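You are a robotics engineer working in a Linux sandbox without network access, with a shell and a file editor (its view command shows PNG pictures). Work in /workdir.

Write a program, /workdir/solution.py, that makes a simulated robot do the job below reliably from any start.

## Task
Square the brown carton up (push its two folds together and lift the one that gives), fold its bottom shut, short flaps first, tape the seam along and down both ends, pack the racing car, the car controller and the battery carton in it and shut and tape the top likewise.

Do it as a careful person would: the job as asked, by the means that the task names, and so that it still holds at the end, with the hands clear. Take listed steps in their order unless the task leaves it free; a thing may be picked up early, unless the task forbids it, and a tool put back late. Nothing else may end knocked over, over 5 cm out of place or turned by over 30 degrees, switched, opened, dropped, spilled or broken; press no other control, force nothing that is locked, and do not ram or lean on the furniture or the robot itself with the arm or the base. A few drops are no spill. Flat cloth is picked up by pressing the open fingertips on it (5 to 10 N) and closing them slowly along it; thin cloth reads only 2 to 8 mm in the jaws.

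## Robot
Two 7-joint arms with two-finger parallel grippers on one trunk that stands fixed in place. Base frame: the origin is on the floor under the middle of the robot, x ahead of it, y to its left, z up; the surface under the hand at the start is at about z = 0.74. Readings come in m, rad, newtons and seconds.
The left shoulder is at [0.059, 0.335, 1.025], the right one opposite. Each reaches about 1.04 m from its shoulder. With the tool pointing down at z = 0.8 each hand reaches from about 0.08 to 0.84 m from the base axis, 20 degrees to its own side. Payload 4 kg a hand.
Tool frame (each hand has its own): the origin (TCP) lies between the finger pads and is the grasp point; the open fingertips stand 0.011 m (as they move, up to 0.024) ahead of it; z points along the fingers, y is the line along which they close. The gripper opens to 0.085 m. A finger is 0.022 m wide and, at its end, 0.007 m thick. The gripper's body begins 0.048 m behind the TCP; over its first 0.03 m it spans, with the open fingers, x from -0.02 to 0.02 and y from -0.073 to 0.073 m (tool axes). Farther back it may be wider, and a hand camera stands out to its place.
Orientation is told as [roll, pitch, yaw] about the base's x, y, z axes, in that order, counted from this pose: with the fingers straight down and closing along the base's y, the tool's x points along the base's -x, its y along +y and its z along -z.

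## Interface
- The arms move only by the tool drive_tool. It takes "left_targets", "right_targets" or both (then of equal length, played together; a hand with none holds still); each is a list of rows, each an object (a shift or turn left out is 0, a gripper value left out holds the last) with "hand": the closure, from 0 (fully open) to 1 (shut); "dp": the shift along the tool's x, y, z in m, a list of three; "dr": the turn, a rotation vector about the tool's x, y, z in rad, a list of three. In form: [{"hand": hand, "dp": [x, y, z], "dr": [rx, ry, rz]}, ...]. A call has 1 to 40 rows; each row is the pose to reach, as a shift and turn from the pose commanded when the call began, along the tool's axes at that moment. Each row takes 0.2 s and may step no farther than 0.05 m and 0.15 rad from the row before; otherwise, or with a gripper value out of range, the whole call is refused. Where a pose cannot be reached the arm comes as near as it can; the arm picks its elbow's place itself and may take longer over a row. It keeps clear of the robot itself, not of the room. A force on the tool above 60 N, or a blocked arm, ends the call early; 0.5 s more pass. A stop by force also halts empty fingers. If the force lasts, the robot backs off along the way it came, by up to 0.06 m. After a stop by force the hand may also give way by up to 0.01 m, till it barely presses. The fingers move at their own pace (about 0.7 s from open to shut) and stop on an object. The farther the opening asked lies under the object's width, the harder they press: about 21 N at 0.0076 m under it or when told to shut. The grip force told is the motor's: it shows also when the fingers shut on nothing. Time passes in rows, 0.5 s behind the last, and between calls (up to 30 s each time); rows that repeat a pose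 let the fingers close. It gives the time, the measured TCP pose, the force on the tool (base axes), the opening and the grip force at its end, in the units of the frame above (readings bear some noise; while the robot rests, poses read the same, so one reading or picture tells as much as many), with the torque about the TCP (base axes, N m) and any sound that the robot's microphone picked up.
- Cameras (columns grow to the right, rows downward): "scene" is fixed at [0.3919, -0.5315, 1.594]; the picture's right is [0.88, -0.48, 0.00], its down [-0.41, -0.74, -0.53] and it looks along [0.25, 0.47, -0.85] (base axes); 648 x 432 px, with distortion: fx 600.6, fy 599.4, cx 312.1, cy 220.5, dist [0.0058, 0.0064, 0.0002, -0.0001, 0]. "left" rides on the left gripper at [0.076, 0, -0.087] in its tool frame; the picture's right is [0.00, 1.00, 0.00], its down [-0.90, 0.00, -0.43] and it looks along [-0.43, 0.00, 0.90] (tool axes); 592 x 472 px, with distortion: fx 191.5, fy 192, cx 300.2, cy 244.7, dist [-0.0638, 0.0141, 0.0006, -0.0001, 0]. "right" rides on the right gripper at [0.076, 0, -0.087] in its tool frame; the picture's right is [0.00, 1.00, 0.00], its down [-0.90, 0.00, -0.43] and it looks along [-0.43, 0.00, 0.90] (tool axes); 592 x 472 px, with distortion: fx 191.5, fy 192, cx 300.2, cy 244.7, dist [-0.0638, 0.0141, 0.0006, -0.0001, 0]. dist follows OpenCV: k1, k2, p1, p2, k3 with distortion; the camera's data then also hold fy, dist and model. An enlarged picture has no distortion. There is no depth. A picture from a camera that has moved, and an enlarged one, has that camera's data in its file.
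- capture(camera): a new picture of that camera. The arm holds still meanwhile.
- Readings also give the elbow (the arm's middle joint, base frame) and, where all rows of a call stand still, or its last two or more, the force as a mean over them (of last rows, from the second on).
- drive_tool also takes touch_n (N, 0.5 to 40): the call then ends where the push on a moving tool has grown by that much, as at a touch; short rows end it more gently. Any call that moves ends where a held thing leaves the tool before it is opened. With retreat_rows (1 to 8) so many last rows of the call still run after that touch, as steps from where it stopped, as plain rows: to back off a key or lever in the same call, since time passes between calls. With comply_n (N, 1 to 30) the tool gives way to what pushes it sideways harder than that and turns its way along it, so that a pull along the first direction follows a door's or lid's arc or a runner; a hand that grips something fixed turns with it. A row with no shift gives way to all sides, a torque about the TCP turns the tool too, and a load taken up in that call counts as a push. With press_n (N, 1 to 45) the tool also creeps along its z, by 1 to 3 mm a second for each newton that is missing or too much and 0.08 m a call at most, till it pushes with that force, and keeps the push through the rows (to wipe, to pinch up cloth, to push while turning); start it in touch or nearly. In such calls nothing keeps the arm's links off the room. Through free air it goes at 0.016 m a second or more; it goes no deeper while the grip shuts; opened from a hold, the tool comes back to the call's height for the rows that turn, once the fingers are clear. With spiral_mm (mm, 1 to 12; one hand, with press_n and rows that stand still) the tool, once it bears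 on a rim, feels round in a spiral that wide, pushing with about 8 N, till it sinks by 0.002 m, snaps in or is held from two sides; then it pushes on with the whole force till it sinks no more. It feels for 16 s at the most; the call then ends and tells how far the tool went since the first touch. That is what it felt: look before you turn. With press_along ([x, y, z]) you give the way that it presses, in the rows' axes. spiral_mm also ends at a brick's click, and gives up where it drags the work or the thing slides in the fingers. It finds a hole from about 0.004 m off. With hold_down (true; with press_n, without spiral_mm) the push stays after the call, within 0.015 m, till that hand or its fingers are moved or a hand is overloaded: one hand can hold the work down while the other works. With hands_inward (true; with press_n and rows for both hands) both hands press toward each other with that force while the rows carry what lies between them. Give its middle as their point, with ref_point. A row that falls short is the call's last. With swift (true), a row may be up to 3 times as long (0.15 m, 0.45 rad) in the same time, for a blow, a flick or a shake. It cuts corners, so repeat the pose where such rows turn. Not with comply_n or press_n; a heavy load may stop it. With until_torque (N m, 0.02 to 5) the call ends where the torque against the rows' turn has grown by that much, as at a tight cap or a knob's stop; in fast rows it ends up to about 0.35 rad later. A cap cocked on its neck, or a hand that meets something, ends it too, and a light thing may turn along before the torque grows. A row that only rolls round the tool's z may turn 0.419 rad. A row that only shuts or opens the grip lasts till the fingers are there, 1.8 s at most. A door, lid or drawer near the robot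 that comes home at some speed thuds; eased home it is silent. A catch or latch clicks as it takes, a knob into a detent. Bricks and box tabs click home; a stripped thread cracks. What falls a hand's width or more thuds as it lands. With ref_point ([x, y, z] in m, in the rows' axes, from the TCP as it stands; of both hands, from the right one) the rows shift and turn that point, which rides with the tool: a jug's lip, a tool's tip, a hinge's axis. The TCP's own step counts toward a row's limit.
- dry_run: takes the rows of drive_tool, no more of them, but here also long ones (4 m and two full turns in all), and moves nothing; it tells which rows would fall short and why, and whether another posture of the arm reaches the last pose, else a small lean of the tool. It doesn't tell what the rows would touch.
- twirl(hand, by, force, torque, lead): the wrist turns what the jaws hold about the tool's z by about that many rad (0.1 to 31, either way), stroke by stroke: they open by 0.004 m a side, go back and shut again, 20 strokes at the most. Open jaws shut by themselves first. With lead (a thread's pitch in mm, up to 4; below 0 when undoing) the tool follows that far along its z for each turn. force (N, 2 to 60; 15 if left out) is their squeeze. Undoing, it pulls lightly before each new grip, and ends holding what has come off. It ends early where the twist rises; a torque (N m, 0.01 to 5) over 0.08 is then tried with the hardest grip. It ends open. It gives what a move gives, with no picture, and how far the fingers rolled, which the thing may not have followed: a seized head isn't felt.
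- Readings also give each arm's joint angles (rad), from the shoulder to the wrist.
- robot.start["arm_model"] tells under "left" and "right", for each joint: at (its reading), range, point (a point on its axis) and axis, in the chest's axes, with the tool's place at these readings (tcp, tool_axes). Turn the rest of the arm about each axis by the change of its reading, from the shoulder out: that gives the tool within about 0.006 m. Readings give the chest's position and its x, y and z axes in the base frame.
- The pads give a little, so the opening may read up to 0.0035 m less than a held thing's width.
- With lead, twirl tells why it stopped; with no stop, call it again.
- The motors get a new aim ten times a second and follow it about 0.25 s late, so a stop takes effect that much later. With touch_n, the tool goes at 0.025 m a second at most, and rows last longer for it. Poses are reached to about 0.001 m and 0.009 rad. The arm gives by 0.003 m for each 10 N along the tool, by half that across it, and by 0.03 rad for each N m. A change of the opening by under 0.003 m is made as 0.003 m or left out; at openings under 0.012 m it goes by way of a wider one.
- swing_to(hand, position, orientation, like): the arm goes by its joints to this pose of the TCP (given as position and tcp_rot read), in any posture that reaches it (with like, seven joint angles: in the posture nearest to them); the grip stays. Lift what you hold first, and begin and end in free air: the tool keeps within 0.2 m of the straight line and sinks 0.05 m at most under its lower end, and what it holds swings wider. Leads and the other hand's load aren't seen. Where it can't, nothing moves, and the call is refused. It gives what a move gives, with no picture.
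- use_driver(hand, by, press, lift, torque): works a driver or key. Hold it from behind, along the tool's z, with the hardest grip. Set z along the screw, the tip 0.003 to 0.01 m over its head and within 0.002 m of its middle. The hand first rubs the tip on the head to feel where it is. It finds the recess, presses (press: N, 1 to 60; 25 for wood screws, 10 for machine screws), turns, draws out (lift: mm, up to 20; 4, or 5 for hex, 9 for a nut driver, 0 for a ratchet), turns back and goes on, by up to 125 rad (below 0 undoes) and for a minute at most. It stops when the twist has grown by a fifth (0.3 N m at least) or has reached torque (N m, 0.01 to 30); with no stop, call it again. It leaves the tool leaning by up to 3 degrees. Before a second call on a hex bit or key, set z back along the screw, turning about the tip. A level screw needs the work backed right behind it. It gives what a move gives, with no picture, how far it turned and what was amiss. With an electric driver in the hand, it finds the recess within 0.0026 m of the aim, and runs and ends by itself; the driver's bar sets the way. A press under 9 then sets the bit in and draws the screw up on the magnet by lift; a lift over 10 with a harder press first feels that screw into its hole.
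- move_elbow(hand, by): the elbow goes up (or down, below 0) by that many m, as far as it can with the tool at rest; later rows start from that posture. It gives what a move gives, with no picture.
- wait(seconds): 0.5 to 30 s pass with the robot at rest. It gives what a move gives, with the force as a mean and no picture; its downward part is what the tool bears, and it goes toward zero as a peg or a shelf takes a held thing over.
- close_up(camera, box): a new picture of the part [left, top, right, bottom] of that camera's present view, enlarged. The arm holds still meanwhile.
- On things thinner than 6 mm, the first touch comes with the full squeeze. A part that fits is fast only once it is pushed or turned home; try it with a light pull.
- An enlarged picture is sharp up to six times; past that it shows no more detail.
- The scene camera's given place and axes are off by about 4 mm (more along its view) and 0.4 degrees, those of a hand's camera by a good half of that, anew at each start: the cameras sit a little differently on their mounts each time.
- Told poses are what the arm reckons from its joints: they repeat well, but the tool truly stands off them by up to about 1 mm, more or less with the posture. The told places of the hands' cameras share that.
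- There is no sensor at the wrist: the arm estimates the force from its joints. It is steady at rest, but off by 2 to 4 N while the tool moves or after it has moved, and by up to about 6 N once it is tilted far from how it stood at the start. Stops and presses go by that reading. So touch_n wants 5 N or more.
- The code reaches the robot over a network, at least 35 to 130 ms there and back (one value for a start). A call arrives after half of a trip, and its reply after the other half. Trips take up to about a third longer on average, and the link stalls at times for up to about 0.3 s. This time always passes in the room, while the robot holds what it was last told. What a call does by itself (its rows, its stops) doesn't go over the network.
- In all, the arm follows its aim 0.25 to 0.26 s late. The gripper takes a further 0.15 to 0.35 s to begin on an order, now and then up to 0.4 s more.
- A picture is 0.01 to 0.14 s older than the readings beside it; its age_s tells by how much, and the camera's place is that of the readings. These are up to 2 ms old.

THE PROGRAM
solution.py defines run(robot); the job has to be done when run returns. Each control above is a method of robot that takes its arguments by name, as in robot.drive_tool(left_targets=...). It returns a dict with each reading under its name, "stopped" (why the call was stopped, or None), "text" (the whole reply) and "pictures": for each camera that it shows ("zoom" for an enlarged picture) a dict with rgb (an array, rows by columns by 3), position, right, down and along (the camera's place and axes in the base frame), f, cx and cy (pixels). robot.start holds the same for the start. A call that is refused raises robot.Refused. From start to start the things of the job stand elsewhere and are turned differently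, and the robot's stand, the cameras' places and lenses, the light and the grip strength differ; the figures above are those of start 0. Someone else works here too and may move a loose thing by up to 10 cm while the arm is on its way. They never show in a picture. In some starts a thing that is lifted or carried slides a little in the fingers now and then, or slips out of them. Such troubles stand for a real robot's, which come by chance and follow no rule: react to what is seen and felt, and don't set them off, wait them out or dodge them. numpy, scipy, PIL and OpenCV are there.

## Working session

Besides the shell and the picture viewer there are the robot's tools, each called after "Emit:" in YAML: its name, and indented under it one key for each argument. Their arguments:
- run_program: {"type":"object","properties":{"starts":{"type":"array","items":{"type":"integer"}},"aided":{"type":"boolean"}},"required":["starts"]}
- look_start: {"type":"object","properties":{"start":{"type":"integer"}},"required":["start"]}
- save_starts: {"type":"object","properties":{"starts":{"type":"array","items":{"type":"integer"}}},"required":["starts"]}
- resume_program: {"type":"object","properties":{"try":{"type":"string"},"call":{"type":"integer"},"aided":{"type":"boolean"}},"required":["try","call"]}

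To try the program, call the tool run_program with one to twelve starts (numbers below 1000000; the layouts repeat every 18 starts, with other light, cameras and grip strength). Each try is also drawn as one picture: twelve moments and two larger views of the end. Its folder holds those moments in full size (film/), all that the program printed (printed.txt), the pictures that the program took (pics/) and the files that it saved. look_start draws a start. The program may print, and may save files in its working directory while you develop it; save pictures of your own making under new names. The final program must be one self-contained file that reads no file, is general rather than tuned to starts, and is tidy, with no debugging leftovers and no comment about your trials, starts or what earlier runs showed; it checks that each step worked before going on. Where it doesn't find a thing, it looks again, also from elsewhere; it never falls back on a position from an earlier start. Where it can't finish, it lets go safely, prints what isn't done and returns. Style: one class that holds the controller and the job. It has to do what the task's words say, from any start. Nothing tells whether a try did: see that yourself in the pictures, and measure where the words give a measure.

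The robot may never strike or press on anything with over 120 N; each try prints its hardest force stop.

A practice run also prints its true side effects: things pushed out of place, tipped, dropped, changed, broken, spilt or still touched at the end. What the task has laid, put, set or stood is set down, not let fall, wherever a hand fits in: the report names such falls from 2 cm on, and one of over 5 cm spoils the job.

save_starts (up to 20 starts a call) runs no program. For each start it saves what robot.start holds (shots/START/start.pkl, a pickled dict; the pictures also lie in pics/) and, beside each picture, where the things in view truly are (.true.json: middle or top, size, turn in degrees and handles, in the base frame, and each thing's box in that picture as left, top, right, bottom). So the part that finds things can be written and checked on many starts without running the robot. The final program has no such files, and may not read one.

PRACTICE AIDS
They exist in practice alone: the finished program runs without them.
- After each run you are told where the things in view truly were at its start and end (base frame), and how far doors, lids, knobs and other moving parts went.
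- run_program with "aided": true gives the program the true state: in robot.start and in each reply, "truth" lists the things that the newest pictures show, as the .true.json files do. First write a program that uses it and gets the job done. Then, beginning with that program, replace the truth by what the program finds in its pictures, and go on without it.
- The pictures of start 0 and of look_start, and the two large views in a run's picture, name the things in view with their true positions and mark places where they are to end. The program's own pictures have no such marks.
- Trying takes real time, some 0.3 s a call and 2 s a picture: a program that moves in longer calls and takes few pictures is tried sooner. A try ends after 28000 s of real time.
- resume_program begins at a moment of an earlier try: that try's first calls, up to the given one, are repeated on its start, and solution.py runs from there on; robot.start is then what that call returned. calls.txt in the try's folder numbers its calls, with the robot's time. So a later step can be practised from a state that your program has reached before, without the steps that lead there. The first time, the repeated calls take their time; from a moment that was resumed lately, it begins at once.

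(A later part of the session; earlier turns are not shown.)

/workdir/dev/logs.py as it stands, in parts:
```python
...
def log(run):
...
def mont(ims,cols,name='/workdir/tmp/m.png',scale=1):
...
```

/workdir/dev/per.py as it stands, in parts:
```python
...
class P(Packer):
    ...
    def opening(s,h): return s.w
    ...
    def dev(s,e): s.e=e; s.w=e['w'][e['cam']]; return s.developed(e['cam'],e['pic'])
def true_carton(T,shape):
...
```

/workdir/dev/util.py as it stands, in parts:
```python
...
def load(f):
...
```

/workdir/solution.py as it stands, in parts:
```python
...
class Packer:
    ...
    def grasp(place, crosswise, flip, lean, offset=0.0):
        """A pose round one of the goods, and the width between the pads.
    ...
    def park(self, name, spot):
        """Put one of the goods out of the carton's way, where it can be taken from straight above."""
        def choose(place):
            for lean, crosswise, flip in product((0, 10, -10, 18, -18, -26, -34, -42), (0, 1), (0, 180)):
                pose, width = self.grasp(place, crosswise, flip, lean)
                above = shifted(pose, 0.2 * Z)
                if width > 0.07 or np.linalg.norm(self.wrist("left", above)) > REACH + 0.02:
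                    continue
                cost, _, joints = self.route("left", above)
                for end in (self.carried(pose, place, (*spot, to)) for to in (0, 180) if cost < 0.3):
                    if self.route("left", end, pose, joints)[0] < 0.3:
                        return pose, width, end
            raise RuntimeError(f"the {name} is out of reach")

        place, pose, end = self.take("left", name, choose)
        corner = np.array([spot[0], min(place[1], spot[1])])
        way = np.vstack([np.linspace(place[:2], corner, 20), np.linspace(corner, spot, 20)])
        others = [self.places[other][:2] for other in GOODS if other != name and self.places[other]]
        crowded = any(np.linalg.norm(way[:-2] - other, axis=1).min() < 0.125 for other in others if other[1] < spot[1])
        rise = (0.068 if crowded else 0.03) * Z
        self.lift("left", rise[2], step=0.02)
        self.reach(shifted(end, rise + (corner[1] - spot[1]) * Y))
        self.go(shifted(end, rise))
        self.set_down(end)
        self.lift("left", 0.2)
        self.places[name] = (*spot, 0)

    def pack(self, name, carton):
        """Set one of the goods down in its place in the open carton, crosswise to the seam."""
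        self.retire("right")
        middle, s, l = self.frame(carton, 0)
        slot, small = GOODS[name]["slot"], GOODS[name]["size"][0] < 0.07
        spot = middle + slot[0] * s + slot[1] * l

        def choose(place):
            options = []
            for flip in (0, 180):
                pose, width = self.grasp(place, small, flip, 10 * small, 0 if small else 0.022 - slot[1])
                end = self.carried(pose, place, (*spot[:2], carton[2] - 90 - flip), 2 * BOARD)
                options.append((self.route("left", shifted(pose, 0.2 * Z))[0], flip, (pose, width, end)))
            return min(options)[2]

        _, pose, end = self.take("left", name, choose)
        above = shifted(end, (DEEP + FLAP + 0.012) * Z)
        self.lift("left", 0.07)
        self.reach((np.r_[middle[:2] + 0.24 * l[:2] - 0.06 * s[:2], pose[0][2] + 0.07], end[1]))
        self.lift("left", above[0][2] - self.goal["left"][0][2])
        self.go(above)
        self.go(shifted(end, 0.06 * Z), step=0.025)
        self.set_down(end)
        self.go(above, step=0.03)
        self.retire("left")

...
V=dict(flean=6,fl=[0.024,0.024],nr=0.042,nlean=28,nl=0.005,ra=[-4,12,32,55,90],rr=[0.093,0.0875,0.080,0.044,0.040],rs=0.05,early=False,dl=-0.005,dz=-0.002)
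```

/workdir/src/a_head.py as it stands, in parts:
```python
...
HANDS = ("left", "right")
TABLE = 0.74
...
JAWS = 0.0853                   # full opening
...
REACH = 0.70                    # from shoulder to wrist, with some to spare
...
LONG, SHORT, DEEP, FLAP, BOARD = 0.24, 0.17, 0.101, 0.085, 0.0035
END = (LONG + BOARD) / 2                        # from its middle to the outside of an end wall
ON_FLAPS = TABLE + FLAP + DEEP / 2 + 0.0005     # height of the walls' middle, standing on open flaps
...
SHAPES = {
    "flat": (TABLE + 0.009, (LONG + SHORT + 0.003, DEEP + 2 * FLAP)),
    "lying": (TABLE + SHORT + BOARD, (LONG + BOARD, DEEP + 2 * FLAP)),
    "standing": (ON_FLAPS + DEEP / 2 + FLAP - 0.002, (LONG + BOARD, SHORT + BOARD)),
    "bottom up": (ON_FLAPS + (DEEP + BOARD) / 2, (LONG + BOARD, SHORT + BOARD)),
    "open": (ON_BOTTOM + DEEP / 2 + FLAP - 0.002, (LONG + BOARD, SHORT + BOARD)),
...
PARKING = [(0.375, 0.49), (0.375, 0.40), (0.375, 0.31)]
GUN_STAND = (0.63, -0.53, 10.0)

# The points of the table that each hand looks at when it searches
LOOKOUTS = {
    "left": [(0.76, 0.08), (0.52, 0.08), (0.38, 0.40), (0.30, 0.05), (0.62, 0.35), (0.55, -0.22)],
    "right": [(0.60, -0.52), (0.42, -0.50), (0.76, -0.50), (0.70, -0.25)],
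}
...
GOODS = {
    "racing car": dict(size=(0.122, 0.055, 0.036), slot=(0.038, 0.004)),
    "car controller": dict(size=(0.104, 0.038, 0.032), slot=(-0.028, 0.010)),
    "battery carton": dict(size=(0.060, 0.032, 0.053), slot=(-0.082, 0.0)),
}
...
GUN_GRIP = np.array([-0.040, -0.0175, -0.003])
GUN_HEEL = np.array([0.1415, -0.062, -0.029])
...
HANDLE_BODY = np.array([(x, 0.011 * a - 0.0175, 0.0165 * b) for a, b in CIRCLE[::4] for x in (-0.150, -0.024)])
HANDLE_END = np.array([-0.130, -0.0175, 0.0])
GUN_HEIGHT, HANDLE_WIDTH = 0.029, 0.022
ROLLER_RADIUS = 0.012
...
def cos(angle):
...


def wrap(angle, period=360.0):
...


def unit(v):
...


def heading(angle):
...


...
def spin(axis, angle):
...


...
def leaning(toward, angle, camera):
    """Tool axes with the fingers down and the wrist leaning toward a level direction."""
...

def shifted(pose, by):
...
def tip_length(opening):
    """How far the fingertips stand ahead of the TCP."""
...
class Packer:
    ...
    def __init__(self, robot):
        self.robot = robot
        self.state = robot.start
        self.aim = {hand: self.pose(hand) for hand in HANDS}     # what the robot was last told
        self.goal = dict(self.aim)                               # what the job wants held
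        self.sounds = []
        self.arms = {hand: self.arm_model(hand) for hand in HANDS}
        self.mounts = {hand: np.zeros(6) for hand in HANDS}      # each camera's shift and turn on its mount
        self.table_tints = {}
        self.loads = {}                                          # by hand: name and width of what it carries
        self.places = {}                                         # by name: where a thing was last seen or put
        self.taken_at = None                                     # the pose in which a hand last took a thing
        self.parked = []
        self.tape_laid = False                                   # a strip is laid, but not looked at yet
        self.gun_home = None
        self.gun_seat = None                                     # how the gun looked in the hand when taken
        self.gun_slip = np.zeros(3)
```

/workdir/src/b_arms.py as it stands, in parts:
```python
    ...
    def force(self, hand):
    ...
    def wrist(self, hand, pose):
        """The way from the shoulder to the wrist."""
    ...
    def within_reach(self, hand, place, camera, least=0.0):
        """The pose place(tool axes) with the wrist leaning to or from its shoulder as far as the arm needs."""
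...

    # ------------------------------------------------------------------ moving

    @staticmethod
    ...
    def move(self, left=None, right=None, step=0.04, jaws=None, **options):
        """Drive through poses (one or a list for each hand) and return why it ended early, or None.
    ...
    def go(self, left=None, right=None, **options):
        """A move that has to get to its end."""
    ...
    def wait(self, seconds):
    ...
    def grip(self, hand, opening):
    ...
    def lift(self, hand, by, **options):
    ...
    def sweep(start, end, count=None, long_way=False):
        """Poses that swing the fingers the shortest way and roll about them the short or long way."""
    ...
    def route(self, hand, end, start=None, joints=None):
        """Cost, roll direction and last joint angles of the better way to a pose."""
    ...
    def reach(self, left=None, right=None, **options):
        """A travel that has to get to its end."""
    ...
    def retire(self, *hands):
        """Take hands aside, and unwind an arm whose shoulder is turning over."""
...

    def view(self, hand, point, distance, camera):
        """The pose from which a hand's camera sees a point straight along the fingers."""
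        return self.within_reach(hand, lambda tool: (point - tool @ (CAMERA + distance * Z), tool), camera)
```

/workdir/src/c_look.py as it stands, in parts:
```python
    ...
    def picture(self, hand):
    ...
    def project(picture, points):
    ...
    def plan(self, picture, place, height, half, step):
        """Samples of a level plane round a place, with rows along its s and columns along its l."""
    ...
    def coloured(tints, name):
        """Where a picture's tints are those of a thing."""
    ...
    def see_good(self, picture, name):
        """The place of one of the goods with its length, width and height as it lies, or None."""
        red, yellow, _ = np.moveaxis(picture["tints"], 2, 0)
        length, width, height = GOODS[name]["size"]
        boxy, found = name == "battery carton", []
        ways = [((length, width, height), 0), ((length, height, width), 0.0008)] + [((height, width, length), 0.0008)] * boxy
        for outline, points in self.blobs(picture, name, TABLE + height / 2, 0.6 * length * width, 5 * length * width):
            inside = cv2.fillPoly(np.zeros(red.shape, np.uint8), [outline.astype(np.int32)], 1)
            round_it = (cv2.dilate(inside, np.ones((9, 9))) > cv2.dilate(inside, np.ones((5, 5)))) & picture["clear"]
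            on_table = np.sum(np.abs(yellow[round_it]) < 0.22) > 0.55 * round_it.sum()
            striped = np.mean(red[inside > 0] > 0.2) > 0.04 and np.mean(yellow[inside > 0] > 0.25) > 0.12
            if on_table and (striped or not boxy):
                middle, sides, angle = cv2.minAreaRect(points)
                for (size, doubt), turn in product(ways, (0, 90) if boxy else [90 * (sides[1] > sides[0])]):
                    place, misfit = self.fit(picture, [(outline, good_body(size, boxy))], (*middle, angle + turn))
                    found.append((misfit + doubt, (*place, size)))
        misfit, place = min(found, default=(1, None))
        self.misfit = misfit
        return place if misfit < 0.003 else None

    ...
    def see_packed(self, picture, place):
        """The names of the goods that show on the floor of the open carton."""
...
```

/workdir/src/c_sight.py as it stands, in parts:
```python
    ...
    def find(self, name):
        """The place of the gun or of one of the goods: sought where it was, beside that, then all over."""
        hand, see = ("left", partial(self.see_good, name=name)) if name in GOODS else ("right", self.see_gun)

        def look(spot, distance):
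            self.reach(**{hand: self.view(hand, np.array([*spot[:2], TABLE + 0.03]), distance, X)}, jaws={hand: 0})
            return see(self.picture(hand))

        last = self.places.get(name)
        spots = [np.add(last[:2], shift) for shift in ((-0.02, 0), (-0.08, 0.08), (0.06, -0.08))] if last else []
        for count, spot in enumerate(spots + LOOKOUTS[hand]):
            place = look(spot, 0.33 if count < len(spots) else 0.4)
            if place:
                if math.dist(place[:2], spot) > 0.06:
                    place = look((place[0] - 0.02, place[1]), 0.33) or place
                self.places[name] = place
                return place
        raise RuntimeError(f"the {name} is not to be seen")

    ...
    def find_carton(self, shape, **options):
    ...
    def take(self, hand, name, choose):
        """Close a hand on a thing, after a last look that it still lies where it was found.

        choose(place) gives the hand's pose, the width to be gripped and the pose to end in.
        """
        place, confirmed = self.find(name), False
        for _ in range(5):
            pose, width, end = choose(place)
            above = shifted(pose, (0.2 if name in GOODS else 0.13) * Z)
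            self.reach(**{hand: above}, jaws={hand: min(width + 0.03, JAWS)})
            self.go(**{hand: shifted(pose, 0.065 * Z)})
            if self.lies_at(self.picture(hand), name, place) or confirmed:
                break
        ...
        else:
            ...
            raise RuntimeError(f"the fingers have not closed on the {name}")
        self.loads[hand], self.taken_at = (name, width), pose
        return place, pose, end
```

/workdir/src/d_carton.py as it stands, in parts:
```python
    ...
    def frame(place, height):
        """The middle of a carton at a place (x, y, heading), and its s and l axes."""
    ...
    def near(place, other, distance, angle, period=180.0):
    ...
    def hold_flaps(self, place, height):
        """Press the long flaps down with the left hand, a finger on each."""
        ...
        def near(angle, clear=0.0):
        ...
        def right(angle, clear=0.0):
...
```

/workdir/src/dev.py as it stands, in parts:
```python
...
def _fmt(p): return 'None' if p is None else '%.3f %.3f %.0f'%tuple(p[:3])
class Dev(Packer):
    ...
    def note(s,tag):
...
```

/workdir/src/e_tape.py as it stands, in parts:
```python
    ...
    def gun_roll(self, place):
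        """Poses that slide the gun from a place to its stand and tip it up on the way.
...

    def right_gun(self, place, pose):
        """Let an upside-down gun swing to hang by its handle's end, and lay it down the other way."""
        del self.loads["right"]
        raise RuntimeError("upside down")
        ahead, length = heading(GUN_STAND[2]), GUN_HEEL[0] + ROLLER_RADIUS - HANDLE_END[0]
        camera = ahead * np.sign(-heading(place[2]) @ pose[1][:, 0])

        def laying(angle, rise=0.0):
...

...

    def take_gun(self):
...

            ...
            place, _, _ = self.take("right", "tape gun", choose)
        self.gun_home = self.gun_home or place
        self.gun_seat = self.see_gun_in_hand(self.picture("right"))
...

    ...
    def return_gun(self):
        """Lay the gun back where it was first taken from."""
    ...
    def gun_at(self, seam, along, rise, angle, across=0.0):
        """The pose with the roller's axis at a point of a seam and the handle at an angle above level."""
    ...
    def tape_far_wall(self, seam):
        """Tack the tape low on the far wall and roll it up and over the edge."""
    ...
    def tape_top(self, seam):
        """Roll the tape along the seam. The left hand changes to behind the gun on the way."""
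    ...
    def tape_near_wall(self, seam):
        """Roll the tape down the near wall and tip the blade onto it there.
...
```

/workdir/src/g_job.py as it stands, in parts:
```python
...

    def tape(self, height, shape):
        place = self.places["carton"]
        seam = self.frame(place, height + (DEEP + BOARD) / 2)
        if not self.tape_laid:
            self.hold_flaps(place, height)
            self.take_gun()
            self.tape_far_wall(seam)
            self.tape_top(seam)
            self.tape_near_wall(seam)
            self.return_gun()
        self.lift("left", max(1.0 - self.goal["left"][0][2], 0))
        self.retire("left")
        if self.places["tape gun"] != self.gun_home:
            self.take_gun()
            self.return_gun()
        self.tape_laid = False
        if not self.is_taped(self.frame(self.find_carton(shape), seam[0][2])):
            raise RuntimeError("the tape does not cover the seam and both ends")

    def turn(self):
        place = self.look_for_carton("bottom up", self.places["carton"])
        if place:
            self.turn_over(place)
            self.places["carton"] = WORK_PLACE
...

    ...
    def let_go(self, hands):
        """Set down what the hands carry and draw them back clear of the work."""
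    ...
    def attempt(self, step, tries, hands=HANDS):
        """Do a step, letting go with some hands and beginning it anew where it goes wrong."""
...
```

View /workdir/tmp/m.png

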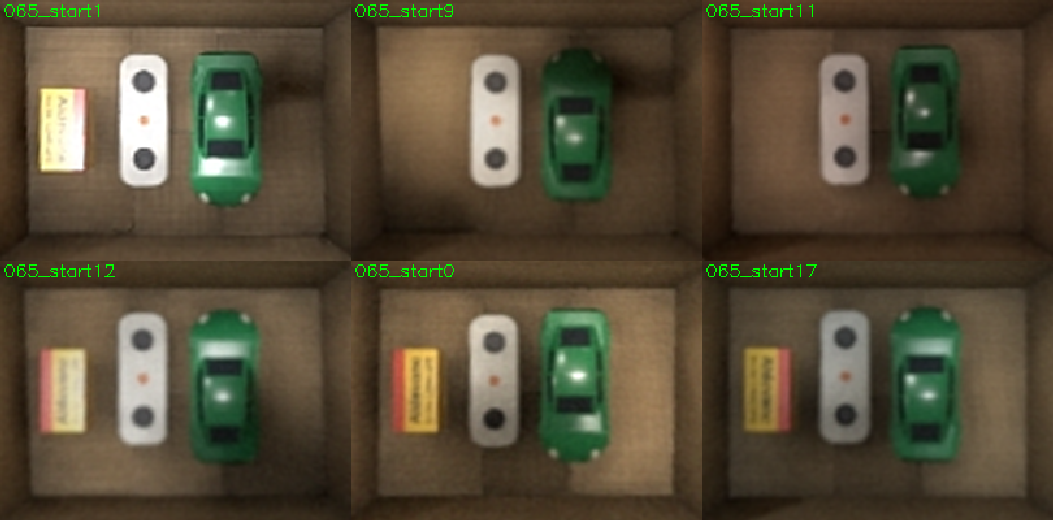

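```bash
cd /workdir; cat > dev/slips.py <<'E'
import pickle,glob,sys,numpy as np,re
np.set_printoptions(precision=3,suppress=True)
for f in sorted(glob.glob('/workdir/runs/0[5-9]*/moves.pkl')+glob.glob('/workdir/runs/1*/moves.pkl')):
    run=f.split('/')[-2]
    if len(sys.argv)>1 and not re.match(sys.argv[1],run): continue
    try: M=pickle.load(open(f,'rb'))
    except Exception: continue
    took={}; n=0
    for i,m in enumerate(M):
        if 'where' not in m or not m['where']: continue
        for h in ('left','right'):
            w=m['w'][h]; pw=M[i-1]['w'][h] if i else 0
            if m['where'][0][0]=='take' and 0.015<w<0.065 and pw-w>0.015 and len(m['rows'])==1: took[h]=(m['t'],w,m['pose'][h][0],i); n+=1
            elif h in took and w>took[h][1]+0.005: del took[h]
            elif h in took and w<0.6*took[h][1]:
                t0,w0,p0,i0=took.pop(h); print(run,h,m['where'][0][0],'w%.0f'%(w0*1e3),'after %.1f..%.1f s'%(M[i-1]['t']-t0,m['t']-t0),'call+%d'%(i-i0),'at',m['pose'][h][0],'from',p0)
E
python3 dev/slips.py
```

```text
057_start3 left park w38 after 0.0..1.4 s call+1 at [0.657 0.077 0.837] from [0.657 0.076 0.769]
058_start2 left park w32 after 4.1..6.4 s call+3 at [0.375 0.402 0.843] from [0.43  0.051 0.774]
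058_start2 left park w54 after 1.0..1.8 s call+2 at [0.536 0.051 0.8  ] from [0.539 0.052 0.767]
058_start2 left park w38 after 6.0..6.8 s call+4 at [0.374 0.31  0.801] from [0.688 0.056 0.771]
058_start3 left park w38 after 1.4..2.7 s call+2 at [0.488 0.075 0.837] from [0.657 0.076 0.769]
059_start13 left park w54 after 0.0..1.8 s call+1 at [0.598 0.071 0.835] from [0.598 0.07  0.768]
059_start13 left pack w54 after 1.0..1.7 s call+2 at [0.361 0.093 0.836] from [0.359 0.094 0.767]
059_start2 left park w54 after 1.2..3.8 s call+2 at [0.417 0.024 0.8  ] from [0.478 0.024 0.769]
059_start4 left park w38 after 1.0..2.6 s call+2 at [0.503 0.092 0.8  ] from [0.651 0.092 0.77 ]
059_start4 left pack w60 after 1.3..2.6 s call+2 at [0.374 0.31  0.841] from [0.374 0.31  0.772]
059_start6 right return_gun w22 after 46.5..48.0 s call+23 at [ 0.44  -0.446  0.993] from [ 0.507 -0.589  0.768]
063_start8 right right_gun w22 after 3.9..7.8 s call+2 at [ 0.581 -0.524  1.057] from [ 0.4   -0.467  0.771]
065_start10 right tape_far_wall w22 after 6.1..9.6 s call+3 at [ 0.604 -0.264  1.13 ] from [ 0.582 -0.565  0.768]
065_start12 left pack w60 after 1.0..3.4 s call+2 at [0.377 0.11  0.842] from [0.374 0.312 0.772]
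065_start15 left park w38 after 8.8..10.3 s call+4 at [0.375 0.4   0.8  ] from [0.623 0.053 0.77 ]
065_start9 left pack w55 after 0.9..4.0 s call+2 at [0.367 0.068 0.837] from [0.357 0.489 0.768]
```

```bash
cd /workdir/dev; cat > pk2.py <<'E'
from per import *
import os
np.set_printoptions(precision=2)
ims=[]
for f in sorted(glob.glob('/workdir/runs/0[5-9]*/dev.txt')):
    r=f.split('/')[-2]
    if 'packed' not in open(f).read(): continue
    L=log(r)
    try: s=P(L)
    except Exception: continue
    out=[]
    for e in L:
        if e['tag']!='packed' or 'places' not in e: continue
        pic=s.dev(e); place=e['places']['carton']
        t,_=s.plan(pic,place,TABLE+0.035,(LONG/2-0.008,SHORT/2-0.008),0.002); t=t-np.median(t,axis=(0,1))
        red,yel,br=np.moveaxis(t,-1,0)
        inside=[n for n in GOODS if n in e['truth'] and math.dist(e['truth'][n]['centre'][:2],place[:2])<0.12]
        A=0.002**2/(0.06*0.032)
        loc=br-cv2.morphologyEx(br,cv2.MORPH_OPEN,np.ones((27,27)))
        ctl=cv2.dilate(cv2.morphologyEx(s.coloured(t,'car controller').astype(np.uint8),cv2.MORPH_CLOSE,np.ones((9,9))),np.ones((5,5)))>0
        a=(s.coloured(t,'battery carton')&(br>0.1)).sum()*A
        b=((loc>0.4)&(yel>-0.1)&(red>-0.25)).sum()*A
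        c=((loc>0.4)&(yel>-0.1)&(red>-0.25)|s.coloured(t,'battery carton')&(loc>0.2)).sum()*A
        d=(s.coloured(t,'battery carton')&(loc>0.2)).sum()*A
        out.append('%d%s %.2f %.2f %.2f %.2f'%(len(inside),'B' if 'battery carton' in inside else ' ',a,b,c,d))
    print(r,' | '.join(out[:5]))
E
python3 pk2.py
```

```text
059_start13 0  0.00 0.00 0.00 0.00 | 0  0.00 0.00 0.00 0.00 | 0  0.00 0.00 0.00 0.00 | 0  0.00 0.00 0.00 0.00 | 0  0.00 0.00 0.00 0.00
059_start2 0  0.00 0.00 0.00 0.00 | 0  0.00 0.00 0.00 0.00 | 0  0.00 0.01 0.01 0.00 | 1  0.00 0.86 1.01 0.15 | 2  0.00 0.82 0.97 0.15
059_start4 0  0.00 0.00 0.00 0.00 | 1  0.00 0.10 0.10 0.00 | 2  0.00 0.05 0.06 0.02 | 2  0.00 0.23 0.24 0.01 | 3B 0.31 1.25 1.45 0.30
059_start7 0  0.00 0.09 0.09 0.00 | 0  0.00 0.23 0.23 0.00 | 0  0.00 0.12 0.12 0.00 | 0  0.00 0.06 0.06 0.00 | 0  0.00 0.28 0.28 0.00
065_start0 0  0.00 0.00 0.00 0.00 | 1  0.00 0.10 0.11 0.00 | 2  0.00 0.13 0.13 0.00 | 3B 0.85 1.13 1.42 1.09
065_start1 0  0.00 0.01 0.01 0.00 | 1  0.00 0.33 0.33 0.00 | 2  0.00 0.31 0.32 0.00 | 3B 0.06 0.89 0.89 0.05 | 3B 0.02 0.92 0.94 0.02
065_start11 0  0.00 0.00 0.00 0.00 | 1  0.00 0.20 0.23 0.03 | 2  0.00 0.24 0.32 0.07
065_start12 0  0.00 0.00 0.00 0.00 | 1  0.00 0.14 0.14 0.00 | 2  0.00 0.68 0.68 0.00 | 2  0.00 0.28 0.28 0.00 | 3B 0.19 1.64 1.83 0.19
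065_start17 0  0.00 0.00 0.00 0.00 | 1  0.00 0.14 0.14 0.00 | 2  0.00 0.12 0.12 0.00 | 3B 0.94 1.11 1.39 1.08
065_start5 0  0.00 0.05 0.05 0.00 | 0  0.00 0.05 0.05 0.00 | 0  0.00 0.05 0.05 0.00 | 0  0.00 0.05 0.05 0.00 | 0  0.00 0.01 0.01 0.00
065_start9 0  0.00 0.38 0.38 0.00 | 0  0.00 0.09 0.09 0.00 | 1  0.00 0.76 0.76 0.00 | 2  0.00 0.80 0.82 0.02
```

```bash
cd /workdir/dev; cat > pk3.py <<'E'
from per import *
np.set_printoptions(precision=2)
L=log('065_start1'); s=P(L); ims=[]
for i in (44,49,50,51,52,53):
    e=L[i]; pic=s.dev(e); place=e['places']['carton']; m,S,l=s.frame(place,TABLE+0.035)
    t,_=s.plan(pic,place,TABLE+0.035,(LONG/2-0.008,SHORT/2-0.008),0.002); t=t-np.median(t,axis=(0,1)); red,yel,br=np.moveaxis(t,-1,0); A=0.002**2/(0.06*0.032)
    d=pic['eye']-m; print(i,e['cam'],np.array([d@S,d@l,d[2]]),(s.coloured(t,'battery carton')&(br>0.1)).sum()*A,(yel>0.45).sum()*A, ((red-yel>0.15)&(br>0.5)).sum()*A,((yel>0.1)&(br>0.6)).sum()*A)
    g=m+np.arange(-0.135,0.135,0.001)[None,:,None]*S-np.arange(-0.1,0.1,0.001)[:,None,None]*l
    uv=s.project(pic,g).astype(np.float32); ims.append(cv2.remap(pic['rgb'],uv[...,0],uv[...,1],cv2.INTER_CUBIC))
mont(ims,3)
E
python3 pk3.py
```

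```text
44 right [-0.   -0.    0.46] 0.06041666666666667 0.0 0.1 0.20833333333333334
49 left [0.09 0.2  0.4 ] 0.7583333333333333 0.86875 0.17708333333333334 0.0
50 left [0.14 0.54 0.39] 0.0 0.0 0.0 0.0
51 left [-0.13  0.22  0.4 ] 0.8416666666666667 0.56875 0.010416666666666666 0.10625
52 left [0.27 0.42 0.4 ] 0.0 0.0 0.0 0.0
53 left [ 0.   -0.03  0.39] 0.49583333333333335 0.6958333333333333 0.0 0.09375
```

View /workdir/tmp/m.png

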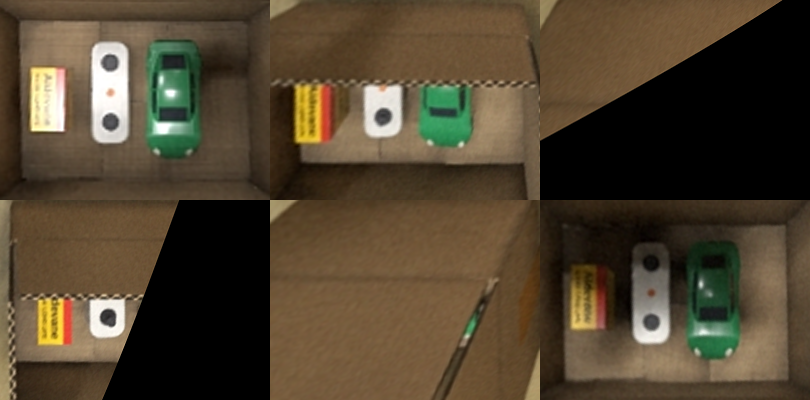

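```bash
cd /workdir; python3 - <<'E'
import sys; sys.path.insert(0,'dev'); from sub import sub
sub('c_look',("""        tints = tints - np.median(tints, axis=(0, 1))
        shares = {name: self.coloured(tints, name).sum() * 0.002 ** 2 / np.prod(GOODS[name]["size"][:2]) for name in GOODS}
        self.note("packed %s" % np.round(list(shares.values()), 2))
        return [name for name in GOODS if shares[name] > 0.25]
""","""        tints = tints - np.median(tints, axis=(0, 1))
        masks = {name: self.coloured(tints, name) for name in GOODS}
        masks["battery carton"] &= tints[..., 2] > 0.1      # the shaded walls have its tint too
        self.note("packed %s" % [round(masks[n].sum() * 0.002 ** 2 / np.prod(GOODS[n]["size"][:2]), 2) for n in GOODS])
        return [name for name in GOODS if masks[name].sum() * 0.002 ** 2 > 0.25 * np.prod(GOODS[name]["size"][:2])]
"""))
sub('c_sight',("""    def is_taped(self, seam):""",'''    def goods_inside(self, carton):
        """The goods that show in the open carton, from above or, against glare, from its right."""
        middle, _, l = self.frame(carton, SHAPES["open"][0])
        seen = []
        for aside in (0, 0.15):
            self.reach(right=self.view("right", middle - aside * l, 0.31, l))
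            seen += self.see_packed(self.picture("right"), carton)
        return seen

    def is_taped(self, seam):'''))
sub('g_job',("""            packed = self.see_packed(self.picture("right"), carton)
            if len(packed) == len(GOODS):
                return
            self.pack(next(name for name in GOODS if name not in packed), carton)
""","""            inside = self.goods_inside(carton)
            missing = [name for name in GOODS if name not in inside]
            if not missing:
                return
            self.pack(missing[0], carton)
"""))
E
grep -n -E "car |TROUBLE|STOP|set |took" runs/065_start5/dev.txt | cut -c1-190 | head -40; echo; sed -n '/STEP tape/,$p' runs/065_start10/dev.txt | cut -c1-230 | head -40
```

```text
4:t8 see #3 racing car None err None mis 3.3 
5:t8 see #3 racing car None err None mis 4.1 
6:t8 see #3 car controller 0.682 0.004 46 err [ 0.6 -0.9 -0.5] mis 2.4 (0.104, 0.032, 0.038)
10:t10 see #4 racing car None err None mis 1000.0 
11:t12 see #5 racing car 0.435 -0.077 99 err [-4.8  2.  -0.9] mis 3.0 
12:t14 see #6 racing car 0.437 -0.077 99 err [-2.5  1.9 -0.7] mis 0.9 
13:t15 see #7 racing car 0.438 -0.077 99 err [-1.9  2.  -0.9] mis 1.1 
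15:t20 hover #8 racing car True err [-1.9  2.  -0.9]
16:t25    took L [-0.1  2.7 -1.1] R [-1.   0.4 -0.2] w 54.4 0.0 
17:t35    set L [0.5 0.8 1.5] R [-1.   0.4 -0.6] w 54.4 0.0 
18:t41 see #9 car controller 0.680 0.005 47 err [-1.1 -0.1 -0.2] mis 0.4 
20:t45 hover #10 car controller True err [-1.1 -0.1 -0.2]
21:t50    took L [1. 2. 2.] R [-1.   0.4 -0.4] w 38.0 0.0 
22:t64    set L [0.9 0.3 0.4] R [-1.   0.1 -0.4] w 38.0 0.0 
26:t81    took L [-0.2  0.2  1.8] R [-1.2  0.2 -0.9] w 32.0 0.0 
27:t92    set L [-0.5 -0.2  0.7] R [-1.7  0.  -1. ] w 32.0 0.0 
33:t140   STOP [('square_up', 867)] stopped in row 20 (left hand): the held thing
38:t191   STOP [('stand_up', 897)] stopped in row 5 (left hand): the held thing 
53:t276    took L [-0.8  0.6 17.8] R [-2.1  0.5  4.1] w 51.7 22.0 
76:t385   STOP [('turn_over', 941)] stopped in row 5 (left hand): the held thing 
81:t403 see #36 racing car 0.370 0.492 -0 err [-1.8  0.6 -0.2] mis 1.7 
83:t406 hover #37 racing car False err [-27.8  16.6  -1.2]
84:t409 see #38 racing car 0.432 0.453 0 err [-1.3 -2.   0.4] mis 1.5 
85:t410 see #39 racing car 0.432 0.455 180 err [-1.4 -0.  -0.3] mis 1.1 
87:t414 hover #40 racing car True err [-1.4 -0.  -0.3]
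88:t418   STOP [('take', 798)] stopped in row 4 (left hand): the force on the tool changed by as much as was asked; the commanded pose now lies on the row's line, as far along as th
89:t418 TROUBLE a move ended early: stopped in row 4 (left hand): the force on the tool changed by as much as was asked; the commanded pose now lies on the row's line, as far along as the to
93:t434 see #44 racing car 0.432 0.455 180 err [-1.1 -0.1  0.2] mis 1.2 
95:t437 hover #45 racing car True err [-1.1 -0.1  0.2]
96:t441   STOP [('take', 798)] stopped in row 4 (left hand): the force on the tool changed by as much as was asked; the commanded pose now lies on the row's line, as far along as th
97:t441 TROUBLE a move ended early: stopped in row 4 (left hand): the force on the tool changed by as much as was asked; the commanded pose now lies on the row's line, as far along as the to
101:t458 see #49 racing car 0.432 0.455 180 err [-1.2  0.   0.2] mis 1.2 
103:t461 hover #50 racing car True err [-1.2  0.   0.2]
104:t464   STOP [('take', 798)] stopped in row 4 (left hand): the force on the tool changed by as much as was asked; the commanded pose now lies on the row's line, as far along as th
105:t464 TROUBLE a move ended early: stopped in row 4 (left hand): the force on the tool changed by as much as was asked; the commanded pose now lies on the row's line, as far along as the t
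109:t486 see #54 racing car 0.432 0.455 -0 err [-1.1 -0.2 -0.2] mis 1.3 
111:t488 hover #55 racing car True err [-1.1 -0.2 -0.2]
112:t492   STOP [('take', 798)] stopped in row 4 (left hand): the force on the tool changed by as much as was asked; the commanded pose now lies on the row's line, as far along as th
113:t492 TROUBLE a move ended early: stopped in row 4 (left hand): the force on the tool changed by as much as was asked; the commanded pose now lies on the row's line, as far along as the t
117:t509 see #59 racing car 0.432 0.455 0 err [-0.9  0.2  0.2] mis 1.0 

t292 STEP tape
t292    presses L [-1.5  2.8 19.8] R [ 0.9  0.5 -0.7] w 50.5 0.0 
t296 see #26 gun 0.615 -0.537 15 err [-0.1 -3.2  0.1] mis 0.6
t299    hover [90.5  0.3] L [-1.4  2.9 19.7] R [ 1.2 -0.2  0.7] w 50.5 51.9 
t299 hover #27 tape gun True err [-0.1 -3.2  0.1]
t304    took L [-1.3  2.6 19.6] R [ 1.7 -0.1  3.9] w 50.5 22.0 
t304 inhand #28 [ 0.2 -1.8  0.4] mis 0.3 err [-1.1  0.8 -2.4] true beta 0.1
t314   STOP [('tape_far_wall', 1115)] stopped in row 12 (right hand): the held thin
t314 TROUBLE a move ended early: the tape gun slipped out of the fingers [('tape', 1318), ('tape_far_wall', 1115)]
t319 STEP tape
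t322    presses L [-2.4  3.4 23.7] R [ 2.  -0.1 -0.3] w 51.6 20.0 
t324 see #30 gun 0.714 0.020 -101 err [-0.1 -2.2  0. ] mis 3.3
t327   STOP [('find', 740)] stopped in row 8 (right hand): the arm was blocked (upper arm on the other arm); the commanded pose is now the measured one
t327 TROUBLE a move ended early: stopped in row 8 (right hand): the arm was blocked (upper arm on the other arm); the commanded pose is now the measured one [('tape', 1317), ('take_gun', 1070), ('take', 785), ('find', 740), ('look
t333   STOP [('let_go', 1364)] stopped in row 1 (left hand): the arm was blocked (arm near the other arm); the commanded pose is now the measured one
t342 STEP tape
t344    presses L [-1.3  4.6 23.8] R [ 1.8  0.4 -0.3] w 51.9 20.0 
t346 see #32 gun 0.713 0.020 -101 err ? mis 3.2
t352   STOP [('find', 740)] right hand out of reach, approached as far as the arm can: row 8 (row 8: the arm would meet the other arm; short by 0.013 m and 0.0 rad)
t352 TROUBLE a move ended early: right hand out of reach, approached as far as the arm can: row 8 (row 8: the arm would meet the other arm; short by 0.013 m and 0.0 rad) [('tape', 1317), ('take_gun', 1070), ('take', 785), ('find',
t355   STOP [('let_go', 1363)] right hand out of reach, approached as far as the arm can: row 1 (row 1: the arm would meet the other arm; short by 0.007 m and 0.0 rad)
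t356   STOP [('let_go', 1364)] right hand out of reach, approached as far as the arm can: row 1 (row 1: the arm would meet the other arm; short by 0.036 m and 0.0 rad)
t366 STEP tape
t368    presses L [-1.1  3.4 38. ] R [ 2.6 -0.6  0.2] w 53.1 20.0 
t371 see #34 gun 0.714 0.020 -101 err ? mis 2.7
t373 see #35 gun 0.715 0.021 -101 err ? mis 1.0
t374   STOP [('take', 789)] stopped in row 2 (left hand): the force on the tool passed its limit at 76 N (the readings are from after the stop) (hand on the other arm); the comma
t374 TROUBLE a move ended early: stopped in row 2 (left hand): the force on the tool passed its limit at 76 N (the readings are from after the stop) (hand on the other arm); the commanded pose is now the measured one [('tape', 131
t379   STOP [('let_go', 1364)] right hand out of reach, approached as far as the arm can: row 1 (row 1: the arm would meet the other arm; short by 0.018 m and 0.0 rad)
t383 STEP tape
t385    presses L [-2.4  3.9 21. ] R [ 1.2 -0.8 -0.6] w 51.9 69.6 
t388 see #37 gun 0.716 0.021 -101 err ? mis 0.9
t390   STOP [('take', 789)] right hand out of reach, approached as far as the arm can: row 1 (row 1: the arm would meet the other arm; short by 0.005 m and 0.052 rad)
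t390 TROUBLE a move ended early: right hand out of reach, approached as far as the arm can: row 1 (row 1: the arm would meet the other arm; short by 0.005 m and 0.052 rad) [('tape', 1317), ('take_gun', 1070), ('take', 789)]
t398 STEP tape
t399    presses L [ 2.   0.2 23.1] R [ 2.4  0.1 -0.3] w 56.0 71.9 
t403 see #39 gun 0.716 0.021 -101 err ? mis 1.0
t409   STOP [('take', 789)] right hand out of reach, approached as far as the arm can: row 3 (row 3: the arm would meet the other arm; short by 0.015 m and 0.157 rad)
t409 TROUBLE a move ended early: right hand out of reach, approached as far as the arm can: row 3 (row 3: the arm would meet the other arm; short by 0.015 m and 0.157 rad) [('tape', 1317), ('take_gun', 1070), ('take', 789)]
t411   STOP [('let_go', 1363)] right hand out of reach, approached as far as the arm can: row 2 (row 2: the arm would meet the other arm; short by 0.009 m and 0.0 rad)
```

```bash
cd /workdir; python3 - <<'E'
import sys; sys.path.insert(0,'dev'); from sub import sub
sub('a_head',("GUN_STAND = (0.63, -0.53, 10.0)\n","GUN_STAND = (0.63, -0.53, 10.0)\nGUN_REFUGE = (0.55, -0.54, 20.0)\n"),
("""    "right": [(0.60, -0.52), (0.42, -0.50), (0.76, -0.50), (0.70, -0.25)],""","""    "right": [(0.60, -0.52), (0.42, -0.50), (0.76, -0.50), (0.72, -0.25), (0.70, 0.0), (0.36, -0.15)],"""),
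("HANDLE_END = np.array([-0.130, -0.0175, 0.0])","HANDLE_END = np.array([-0.122, -0.0175, 0.0])"),
("        self.parked = []\n","        self.misses = 0                                          # failed grasps in a row\n        self.parked = []\n"))
sub('b_arms',("""    # ------------------------------------------------------------------ moving
""",'''    def raised(self, hand, pose, by):
        """A pose higher up, with the wrist leaning to its shoulder if the arm needs that."""
        axis = unit(np.cross(Z, self.arms[hand]["point"][1] - pose[0]))
        for angle in range(0, 46, 3):
            above = pose[0] + by * Z, spin(axis, angle) @ pose[1]
            if np.linalg.norm(self.wrist(hand, above)) < REACH + 0.02:
                break
        return above

    # ------------------------------------------------------------------ moving
'''))
sub('c_sight',("""        place, confirmed = self.find(name), False
""","""        margin, self.misses = 0.016 if self.misses else 0.03, self.misses + 1
        place, confirmed = self.find(name), False
"""),
("""            above = shifted(pose, (0.2 if name in GOODS else 0.13) * Z)
            self.reach(**{hand: above}, jaws={hand: min(width + 0.03, JAWS)})
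""","""            above = self.raised(hand, pose, 0.2 if name in GOODS else 0.25)
            self.reach(**{hand: above}, jaws={hand: min(width + margin, JAWS)})
"""),
("self.loads[hand], self.taken_at = (name, width), pose","self.loads[hand], self.taken_at, self.misses = (name, width), pose, 0"),
("""        hand, see = ("left", partial(self.see_good, name=name)) if name in GOODS else ("right", self.see_gun)
""","""        hand, see = ("left", partial(self.see_good, name=name)) if name in GOODS else ("right", self.see_gun)
        close = 0.33 if name in GOODS else 0.37
"""),
("look(spot, 0.33 if count < len(spots) else 0.4)","look(spot, close if count < len(spots) else 0.4)"),
("look((place[0] - 0.02, place[1]), 0.33)","look((place[0] - 0.02, place[1]), close)"))
s=open('src/e_tape.py').read()
a=s.index("    def right_gun"); b=s.index("        self.gun_home = self.gun_home or place")
s=s[:a]+'''    def carry_gun(self):
        """Lift the gun, whichever side is up, over the carton to open table. Its head droops meanwhile."""
        def over(place, turn):
            point = [*place[:2], TABLE + 0.005 + tip_length(HANDLE_WIDTH)] + spin(Z, place[2]) @ (GUN_GRIP * [1, 1, 0])
            return self.within_reach("right", lambda tool: (point, tool), heading(place[2] + turn))

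        def choose(place):
            turn = 180 * (self.route("right", self.raised("right", over(place, 0), 0.25))[0] > 0.3)
            return over(place, turn), HANDLE_WIDTH, over(GUN_REFUGE, turn)

        place, pose, end = self.take("right", "tape gun", choose)
        rise = 0.17 if max(place[1], pose[0][1]) < -0.42 else 0.37
        self.go(right=[self.raised("right", pose, share * rise) for share in (0.25, 0.5, 0.75, 1)], step=0.025)
        self.note("hanging")
        self.reach(right=shifted(end, rise * Z))
        self.go(right=shifted(end, 0.16 * Z))
        self.go(right=end, step=0.015)
        self.note("laid")
        self.drop_gun(GUN_REFUGE)

    def turn_gun_over(self):
        """Raise an upside-down gun by its handle's end till it hangs, turn it round and lay it down."""
        def holding(place, pitch, lean, camera, rise=0.0):
            middle, s, l = self.frame(place, TABLE + rise)
            head = middle + (GUN_HEEL[0] + ROLLER_RADIUS) * s + HANDLE_END[1] * l
            point = head + spin(l, pitch) @ (0.027 * Z + (HANDLE_END[0] - GUN_HEEL[0] - ROLLER_RADIUS) * s)
            return point, leaning(-s, lean, camera * s)

        place, _, _ = self.take("right", "tape gun", lambda place: (holding(place, 0, 65, 1), HANDLE_WIDTH, None))
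        self.go(right=[holding(place, pitch, 65 - pitch, 1) for pitch in range(5, 66, 5)])
        self.note("raised")
        self.go(right=holding(GUN_REFUGE, 65, 0, 1, 0.04), step=0.02)
        self.note("hanging")
        self.reach(right=holding(GUN_REFUGE, 65, 0, -1, 0.04))
        self.note("turned")
        self.go(right=holding(GUN_REFUGE, 65, 48, -1, 0.04))
        self.note("tilted")
        self.go(right=[holding(GUN_REFUGE, pitch, 48, -1) for pitch in range(65, -1, -5)], step=0.015)
        self.note("laid")
        self.drop_gun(GUN_REFUGE)

    def recover_gun(self):
        """Bring a gun that has been dropped to open table, the right way up."""
        for _ in range(4):
            place = self.find("tape gun")
            if not self.near(place, GUN_REFUGE, 0.07, 20, 360):
                self.carry_gun()
            elif place[3]:
                self.turn_gun_over()
            else:
                return
        raise RuntimeError("the tape gun does not come to lie the right way up")

    def drop_gun(self, place):
        del self.loads["right"]
        self.places["tape gun"] = place
        self.grip("right", 0.055)
        self.lift("right", 0.15)

    def take_gun(self):
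        self.gun_slip = np.zeros(3)
        place, _, _ = self.take("right", "tape gun", lambda place: (self.gun_roll(place)[0], HANDLE_WIDTH, None))
'''+s[b:]
s=s.replace('''        del self.loads["right"]
        self.places["tape gun"] = self.gun_home
        self.grip("right", 0.055)
        self.lift("right", 0.15)
''','''        self.drop_gun(self.gun_home)
''').replace('drop_gun','leave_gun')
open('src/e_tape.py','w').write(s)
sub('f_goods',('''        """Put one of the goods out of the carton's way, where it can be taken from straight above."""
        def choose(place):
            for lean, crosswise, flip in product((0, 10, -10, 18, -18, -26, -34, -42), (0, 1), (0, 180)):
                pose, width = self.grasp(place, crosswise, flip, lean)
''','''        """Put one of the goods out of the carton's way, where it can be taken from straight above.

        After a miss the fingers try another spot on it, since a neighbour may be in their way.
        """
        offset = (0, 0.2, -0.2)[self.misses % 3] * GOODS[name]["size"][0]
        sides = (1, 0) if self.misses % 2 else (0, 1)

        def choose(place):
            for lean, crosswise, flip in product((0, 10, -10, 18, -18, -26, -34, -42), sides, (0, 180)):
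                pose, width = self.grasp(place, crosswise, flip, lean, 0 if crosswise else offset * cos(flip) * cos(2 * place[2]) ** 0)
'''.replace(" * cos(2 * place[2]) ** 0","")))
E
cat dev/kin.py | head -5; grep -n "" runs/065_start10/calls.txt | sed -n 120,150p | tr '\n' ';'; grep mount runs/065_start10/dev.txt | cut -c1-100; grep "bottom up" runs/065_start10/dev.txt | head -2
```

```text
class Kin:
    def __init__(s,m,chest,cax):
        C=np.array(cax).T
        s.at=np.array(m['at']); s.lim=np.array(m['range'])
        s.pt=np.array(m['point'])@C.T+chest; s.ax=np.array([unit(a) for a in m['axis']])@C.T
120:120 276.8 s drive_tool;121:121 277.9 s drive_tool;122:122 282.7 s drive_tool;123:123 284.6 s drive_tool;124:124 286.8 s drive_tool;125:125 292.4 s drive_tool;126:126 292.5 s capture;127:127 296.2 s drive_tool;128:128 296.3 s capture;129:129 298.1 s drive_tool;130:130 299.1 s drive_tool;131:131 299.2 s capture;132:132 302.6 s drive_tool;133:133 304.0 s drive_tool;134:134 304.1 s capture;135:135 308.9 s drive_tool;136:136 310.1 s drive_tool;137:137 313.6 s drive_tool;138:138 313.7 s capture;139:139 314.9 s drive_tool;140:140 316.4 s drive_tool;141:141 319.4 s drive_tool;142:142 321.6 s drive_tool;143:143 324.1 s drive_tool;144:144 324.2 s capture;145:145 326.7 s drive_tool;146:146 326.8 s capture;147:147 328.0 s drive_tool;148:148 329.4 s drive_tool;149:149 332.8 s drive_tool;150:150 336.8 s drive_tool;t8    mount left [ 0.7  2.9  0.6 -1.8 -1.5 -0.7] 80 of 88 L [-0.8  1.5  0.5] R [ 2.7 -0.8  0. ] w 0.
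t8    mount right [ 0.6 -1.  -0.4  1.  -2.5 -1. ] 66 of 83 L [-0.8  1.5  0.5] R [ 2.7 -0.8  0. ] w 0
t292 see #25 bottom up 0.502 -0.145 22 True err [ 1.4  0.1 -0.1] sc 1.12 [ 5. 12. 12. 12.] -0.1 wall 89 z 0.876 
```

```bash
cd /workdir; python3 - <<'E'
import sys; sys.path.insert(0,'dev'); from sub import sub
sub('c_look',("found.append((misfit + doubt, (*place, size)))","found.append((misfit + doubt, (*place[:2], wrap(place[2], 180), size)))"))
s=open('src/g_job.py').read()
a=s.index("    def tape(self"); b=s.index("    def turn(self")
s=s[:a]+'''    def tape(self, height, shape):
        top = height + (DEEP + BOARD) / 2
        astray = self.gun_home not in (None, self.places["tape gun"])
        if astray:
            self.withdraw("left")
            self.recover_gun()
        if not self.tape_laid:
            self.hold_flaps(self.places["carton"], height)
            seam = self.frame(self.find_carton(shape, held=True), top)
            self.take_gun()
            self.tape_far_wall(seam)
            self.tape_top(seam)
            self.tape_near_wall(seam)
            self.return_gun()
        elif astray:
            self.take_gun()
            self.return_gun()
        self.withdraw("left")
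        self.tape_laid = False
        if not self.is_taped(self.frame(self.find_carton(shape), top)):
            raise RuntimeError("the tape does not cover the seam and both ends")

'''+s[b:]
s=s.replace("""            self.pack(missing[0], carton)
""","""            self.retire("right")
            if self.misses:
                self.park(missing[0], PARKING[self.parked.index(missing[0])])
            self.pack(missing[0], carton)
""")
open('src/g_job.py','w').write(s)
sub('f_goods',("""        self.retire("right")
""",""))
sub('b_arms',("""    def view(self, hand""",'''    def withdraw(self, hand):
        self.lift(hand, max(1.03 - self.goal[hand][0][2], 0))
        self.retire(hand)

    def view(self, hand'''))
E
cat > src/x3.py <<'E'
def gun_truth(s):
    s.picture('scene'); g=s.T.get('red tape gun'); t=s.true_carton('x')
    return ('unseen' if not g else '%.3f %.3f z%.0f yaw %.0f tilt %.0f handle z%.0f'%(*g['centre'][:2],g['centre'][2]*1e3-740,g['yaw'],g['tilt'],g['handles'][0][2]*1e3-740))+' box '+_fmt(t)
class G(Dev):
    def note(s,tag):
        Dev.note(s,tag)
        if V.get('probe') and tag in('hanging','raised','turned','tilted','laid'):
            s.picture('right'); g=s.T.get('red tape gun'); p,R=s.pose('right')
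            if not g: print(' ',tag,'unseen'); return
            c=np.array(g['centre']); h=np.array(g['handles'][0]); u=unit(c-h)
            print('  %-7s'%tag,'handle in tool',R.T@(h-p)*1e3,'dip %.0f'%math.degrees(math.asin(-u[2])),'tilt %.0f'%g['tilt'],'foot %.0f'%(g['foot_top_z'][0]*1e3-740),'F',s.force('right'),'w%.1f'%(s.opening('right')*1e3))
def run(robot):
    s=G(robot)
    try:
        s.mounts=dict(left=np.array([.7,2.9,.6,-1.8,-1.5,-.7])/1e3,right=np.array([.6,-1,-.4,1,-2.5,-1])/1e3)
        s.table_tints=V['tints']={h:np.array(t) for h,t in V['tints'].items()}
        s.places={'carton':(0.502,-0.145,22.),'tape gun':(0.615,-0.537,15.,False)}; s.gun_home=s.places['tape gun']; s.gun_seat=np.array([.0002,-.0018,.4])
        s.loads['right']=('tape gun',0.022); seam=s.frame(s.places['carton'],ON_FLAPS+(DEEP+BOARD)/2)
        for k,(a,b,share) in enumerate(V['drops']):
            if k: s.take_gun()
            P=[s.goal['right'],s.gun_at(seam,END+ROLLER_RADIUS-0.02,0.03,60,-0.15),s.gun_at(seam,-0.05,0.04,50,-0.16)]
            if a: s.reach(right=P[a])
            path=s.sweep(P[a],P[b]); n=max(1,round(share*len(path)))
            if n>3: s.move(right=path[:n-3])
            del s.loads['right']; s.move(right=path[max(n-3,0):n+2],jaws={'right':0.05}); s.places['tape gun']=(*s.pose('right')[0][:2],0); s.wait(1.5)
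            print('DROP',a,b,share,gun_truth(s)); s.let_go(['right'])
            def rec(): s.withdraw('left'); s.recover_gun()
            ok=s.attempt(rec,V.get('tries',2),['right']); print('  t%.0f'%s.state['t'],ok,gun_truth(s))
            if not ok: break
        else:
            if V.get('tape'): print(s.attempt(partial(s.tape,ON_FLAPS,'bottom up'),2,['right']),gun_truth(s))
    finally:
        pickle.dump(s.log,open('log.pkl','wb')); pickle.dump(s.moves,open('moves.pkl','wb'))
E
cd dev; python3 - <<'E'
from per import *
L=log('065_start10'); print({h:np.round([e['tint'] for e in L if e['cam']==h][-1],3).tolist() for h in HANDS})
s=P(); np.set_printoptions(precision=2)
def holding(place, pitch, lean, camera, rise=0.0):
    middle, S, l = s.frame(place, TABLE + rise)
    head = middle + (GUN_HEEL[0] + ROLLER_RADIUS) * S + HANDLE_END[1] * l
    point = head + spin(l, pitch) @ (0.027 * Z + (HANDLE_END[0] - GUN_HEEL[0] - ROLLER_RADIUS) * S)
    return point, leaning(-S, lean, camera * S)
R=GUN_REFUGE; cur=s.view('right',np.array([*R[:2],0.77]),0.37,X); q=s.route('right',cur)[2]
for name,p in [('above',s.raised('right',holding(R,0,65,1),0.25)),('grasp',holding(R,0,65,1)),('30',holding(R,30,35,1)),('65',holding(R,65,0,1,.04)),('turn',holding(R,65,0,-1,.04)),('tilt',holding(R,65,48,-1,.04)),('30',holding(R,30,48,-1)),('laid',holding(R,0,48,-1))]:
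    c,lw,q=s.route('right',p,cur,q); cur=p; print(name,p[0],'%.2f'%c,lw,q,s.wrist('right',p))
E
```

```text
{'left': [0.0860000029206276, 0.3709999918937683, 4.861999988555908], 'right': [0.12700000405311584, 0.37700000405311584, 4.703999996185303]}
above [ 0.44 -0.6   1.02] 0.00 False [-1.29  0.48 -0.04  2.02 -1.26  1.23  2.45] [ 0.12 -0.36  0.12]
grasp [ 0.44 -0.6   0.77] 0.31 False [-1.65  1.23 -0.54  2.   -1.27  0.64  3.01] [ 0.12 -0.36 -0.13]
30 [ 0.49 -0.58  0.9 ] 0.00 False [-0.98  0.51 -0.14  1.93 -0.87  0.67  1.9 ] [ 0.26 -0.31  0.13]
65 [ 0.61 -0.54  1.04] 0.00 False [-0.3   0.71  0.14  0.83 -0.09  1.6   0.76] [ 0.56 -0.2   0.33]
turn [ 0.61 -0.54  1.04] 0.02 True [-0.27  0.72  0.23  0.83 -0.15  1.6  -2.36] [ 0.56 -0.2   0.33]
tilt [ 0.61 -0.54  1.04] 0.00 False [-0.86  0.43 -0.22  1.68 -0.93  0.78 -1.51] [ 0.34 -0.28  0.22]
30 [ 0.49 -0.58  0.9 ] 0.00 False [-1.11  0.59 -0.16  2.02 -1.24  0.77 -0.77] [ 0.21 -0.32  0.08]
laid [ 0.44 -0.6   0.77] 0.00 False [-1.2   0.91 -0.1   2.06 -1.48  0.76 -0.23] [ 0.17 -0.34 -0.05]
```

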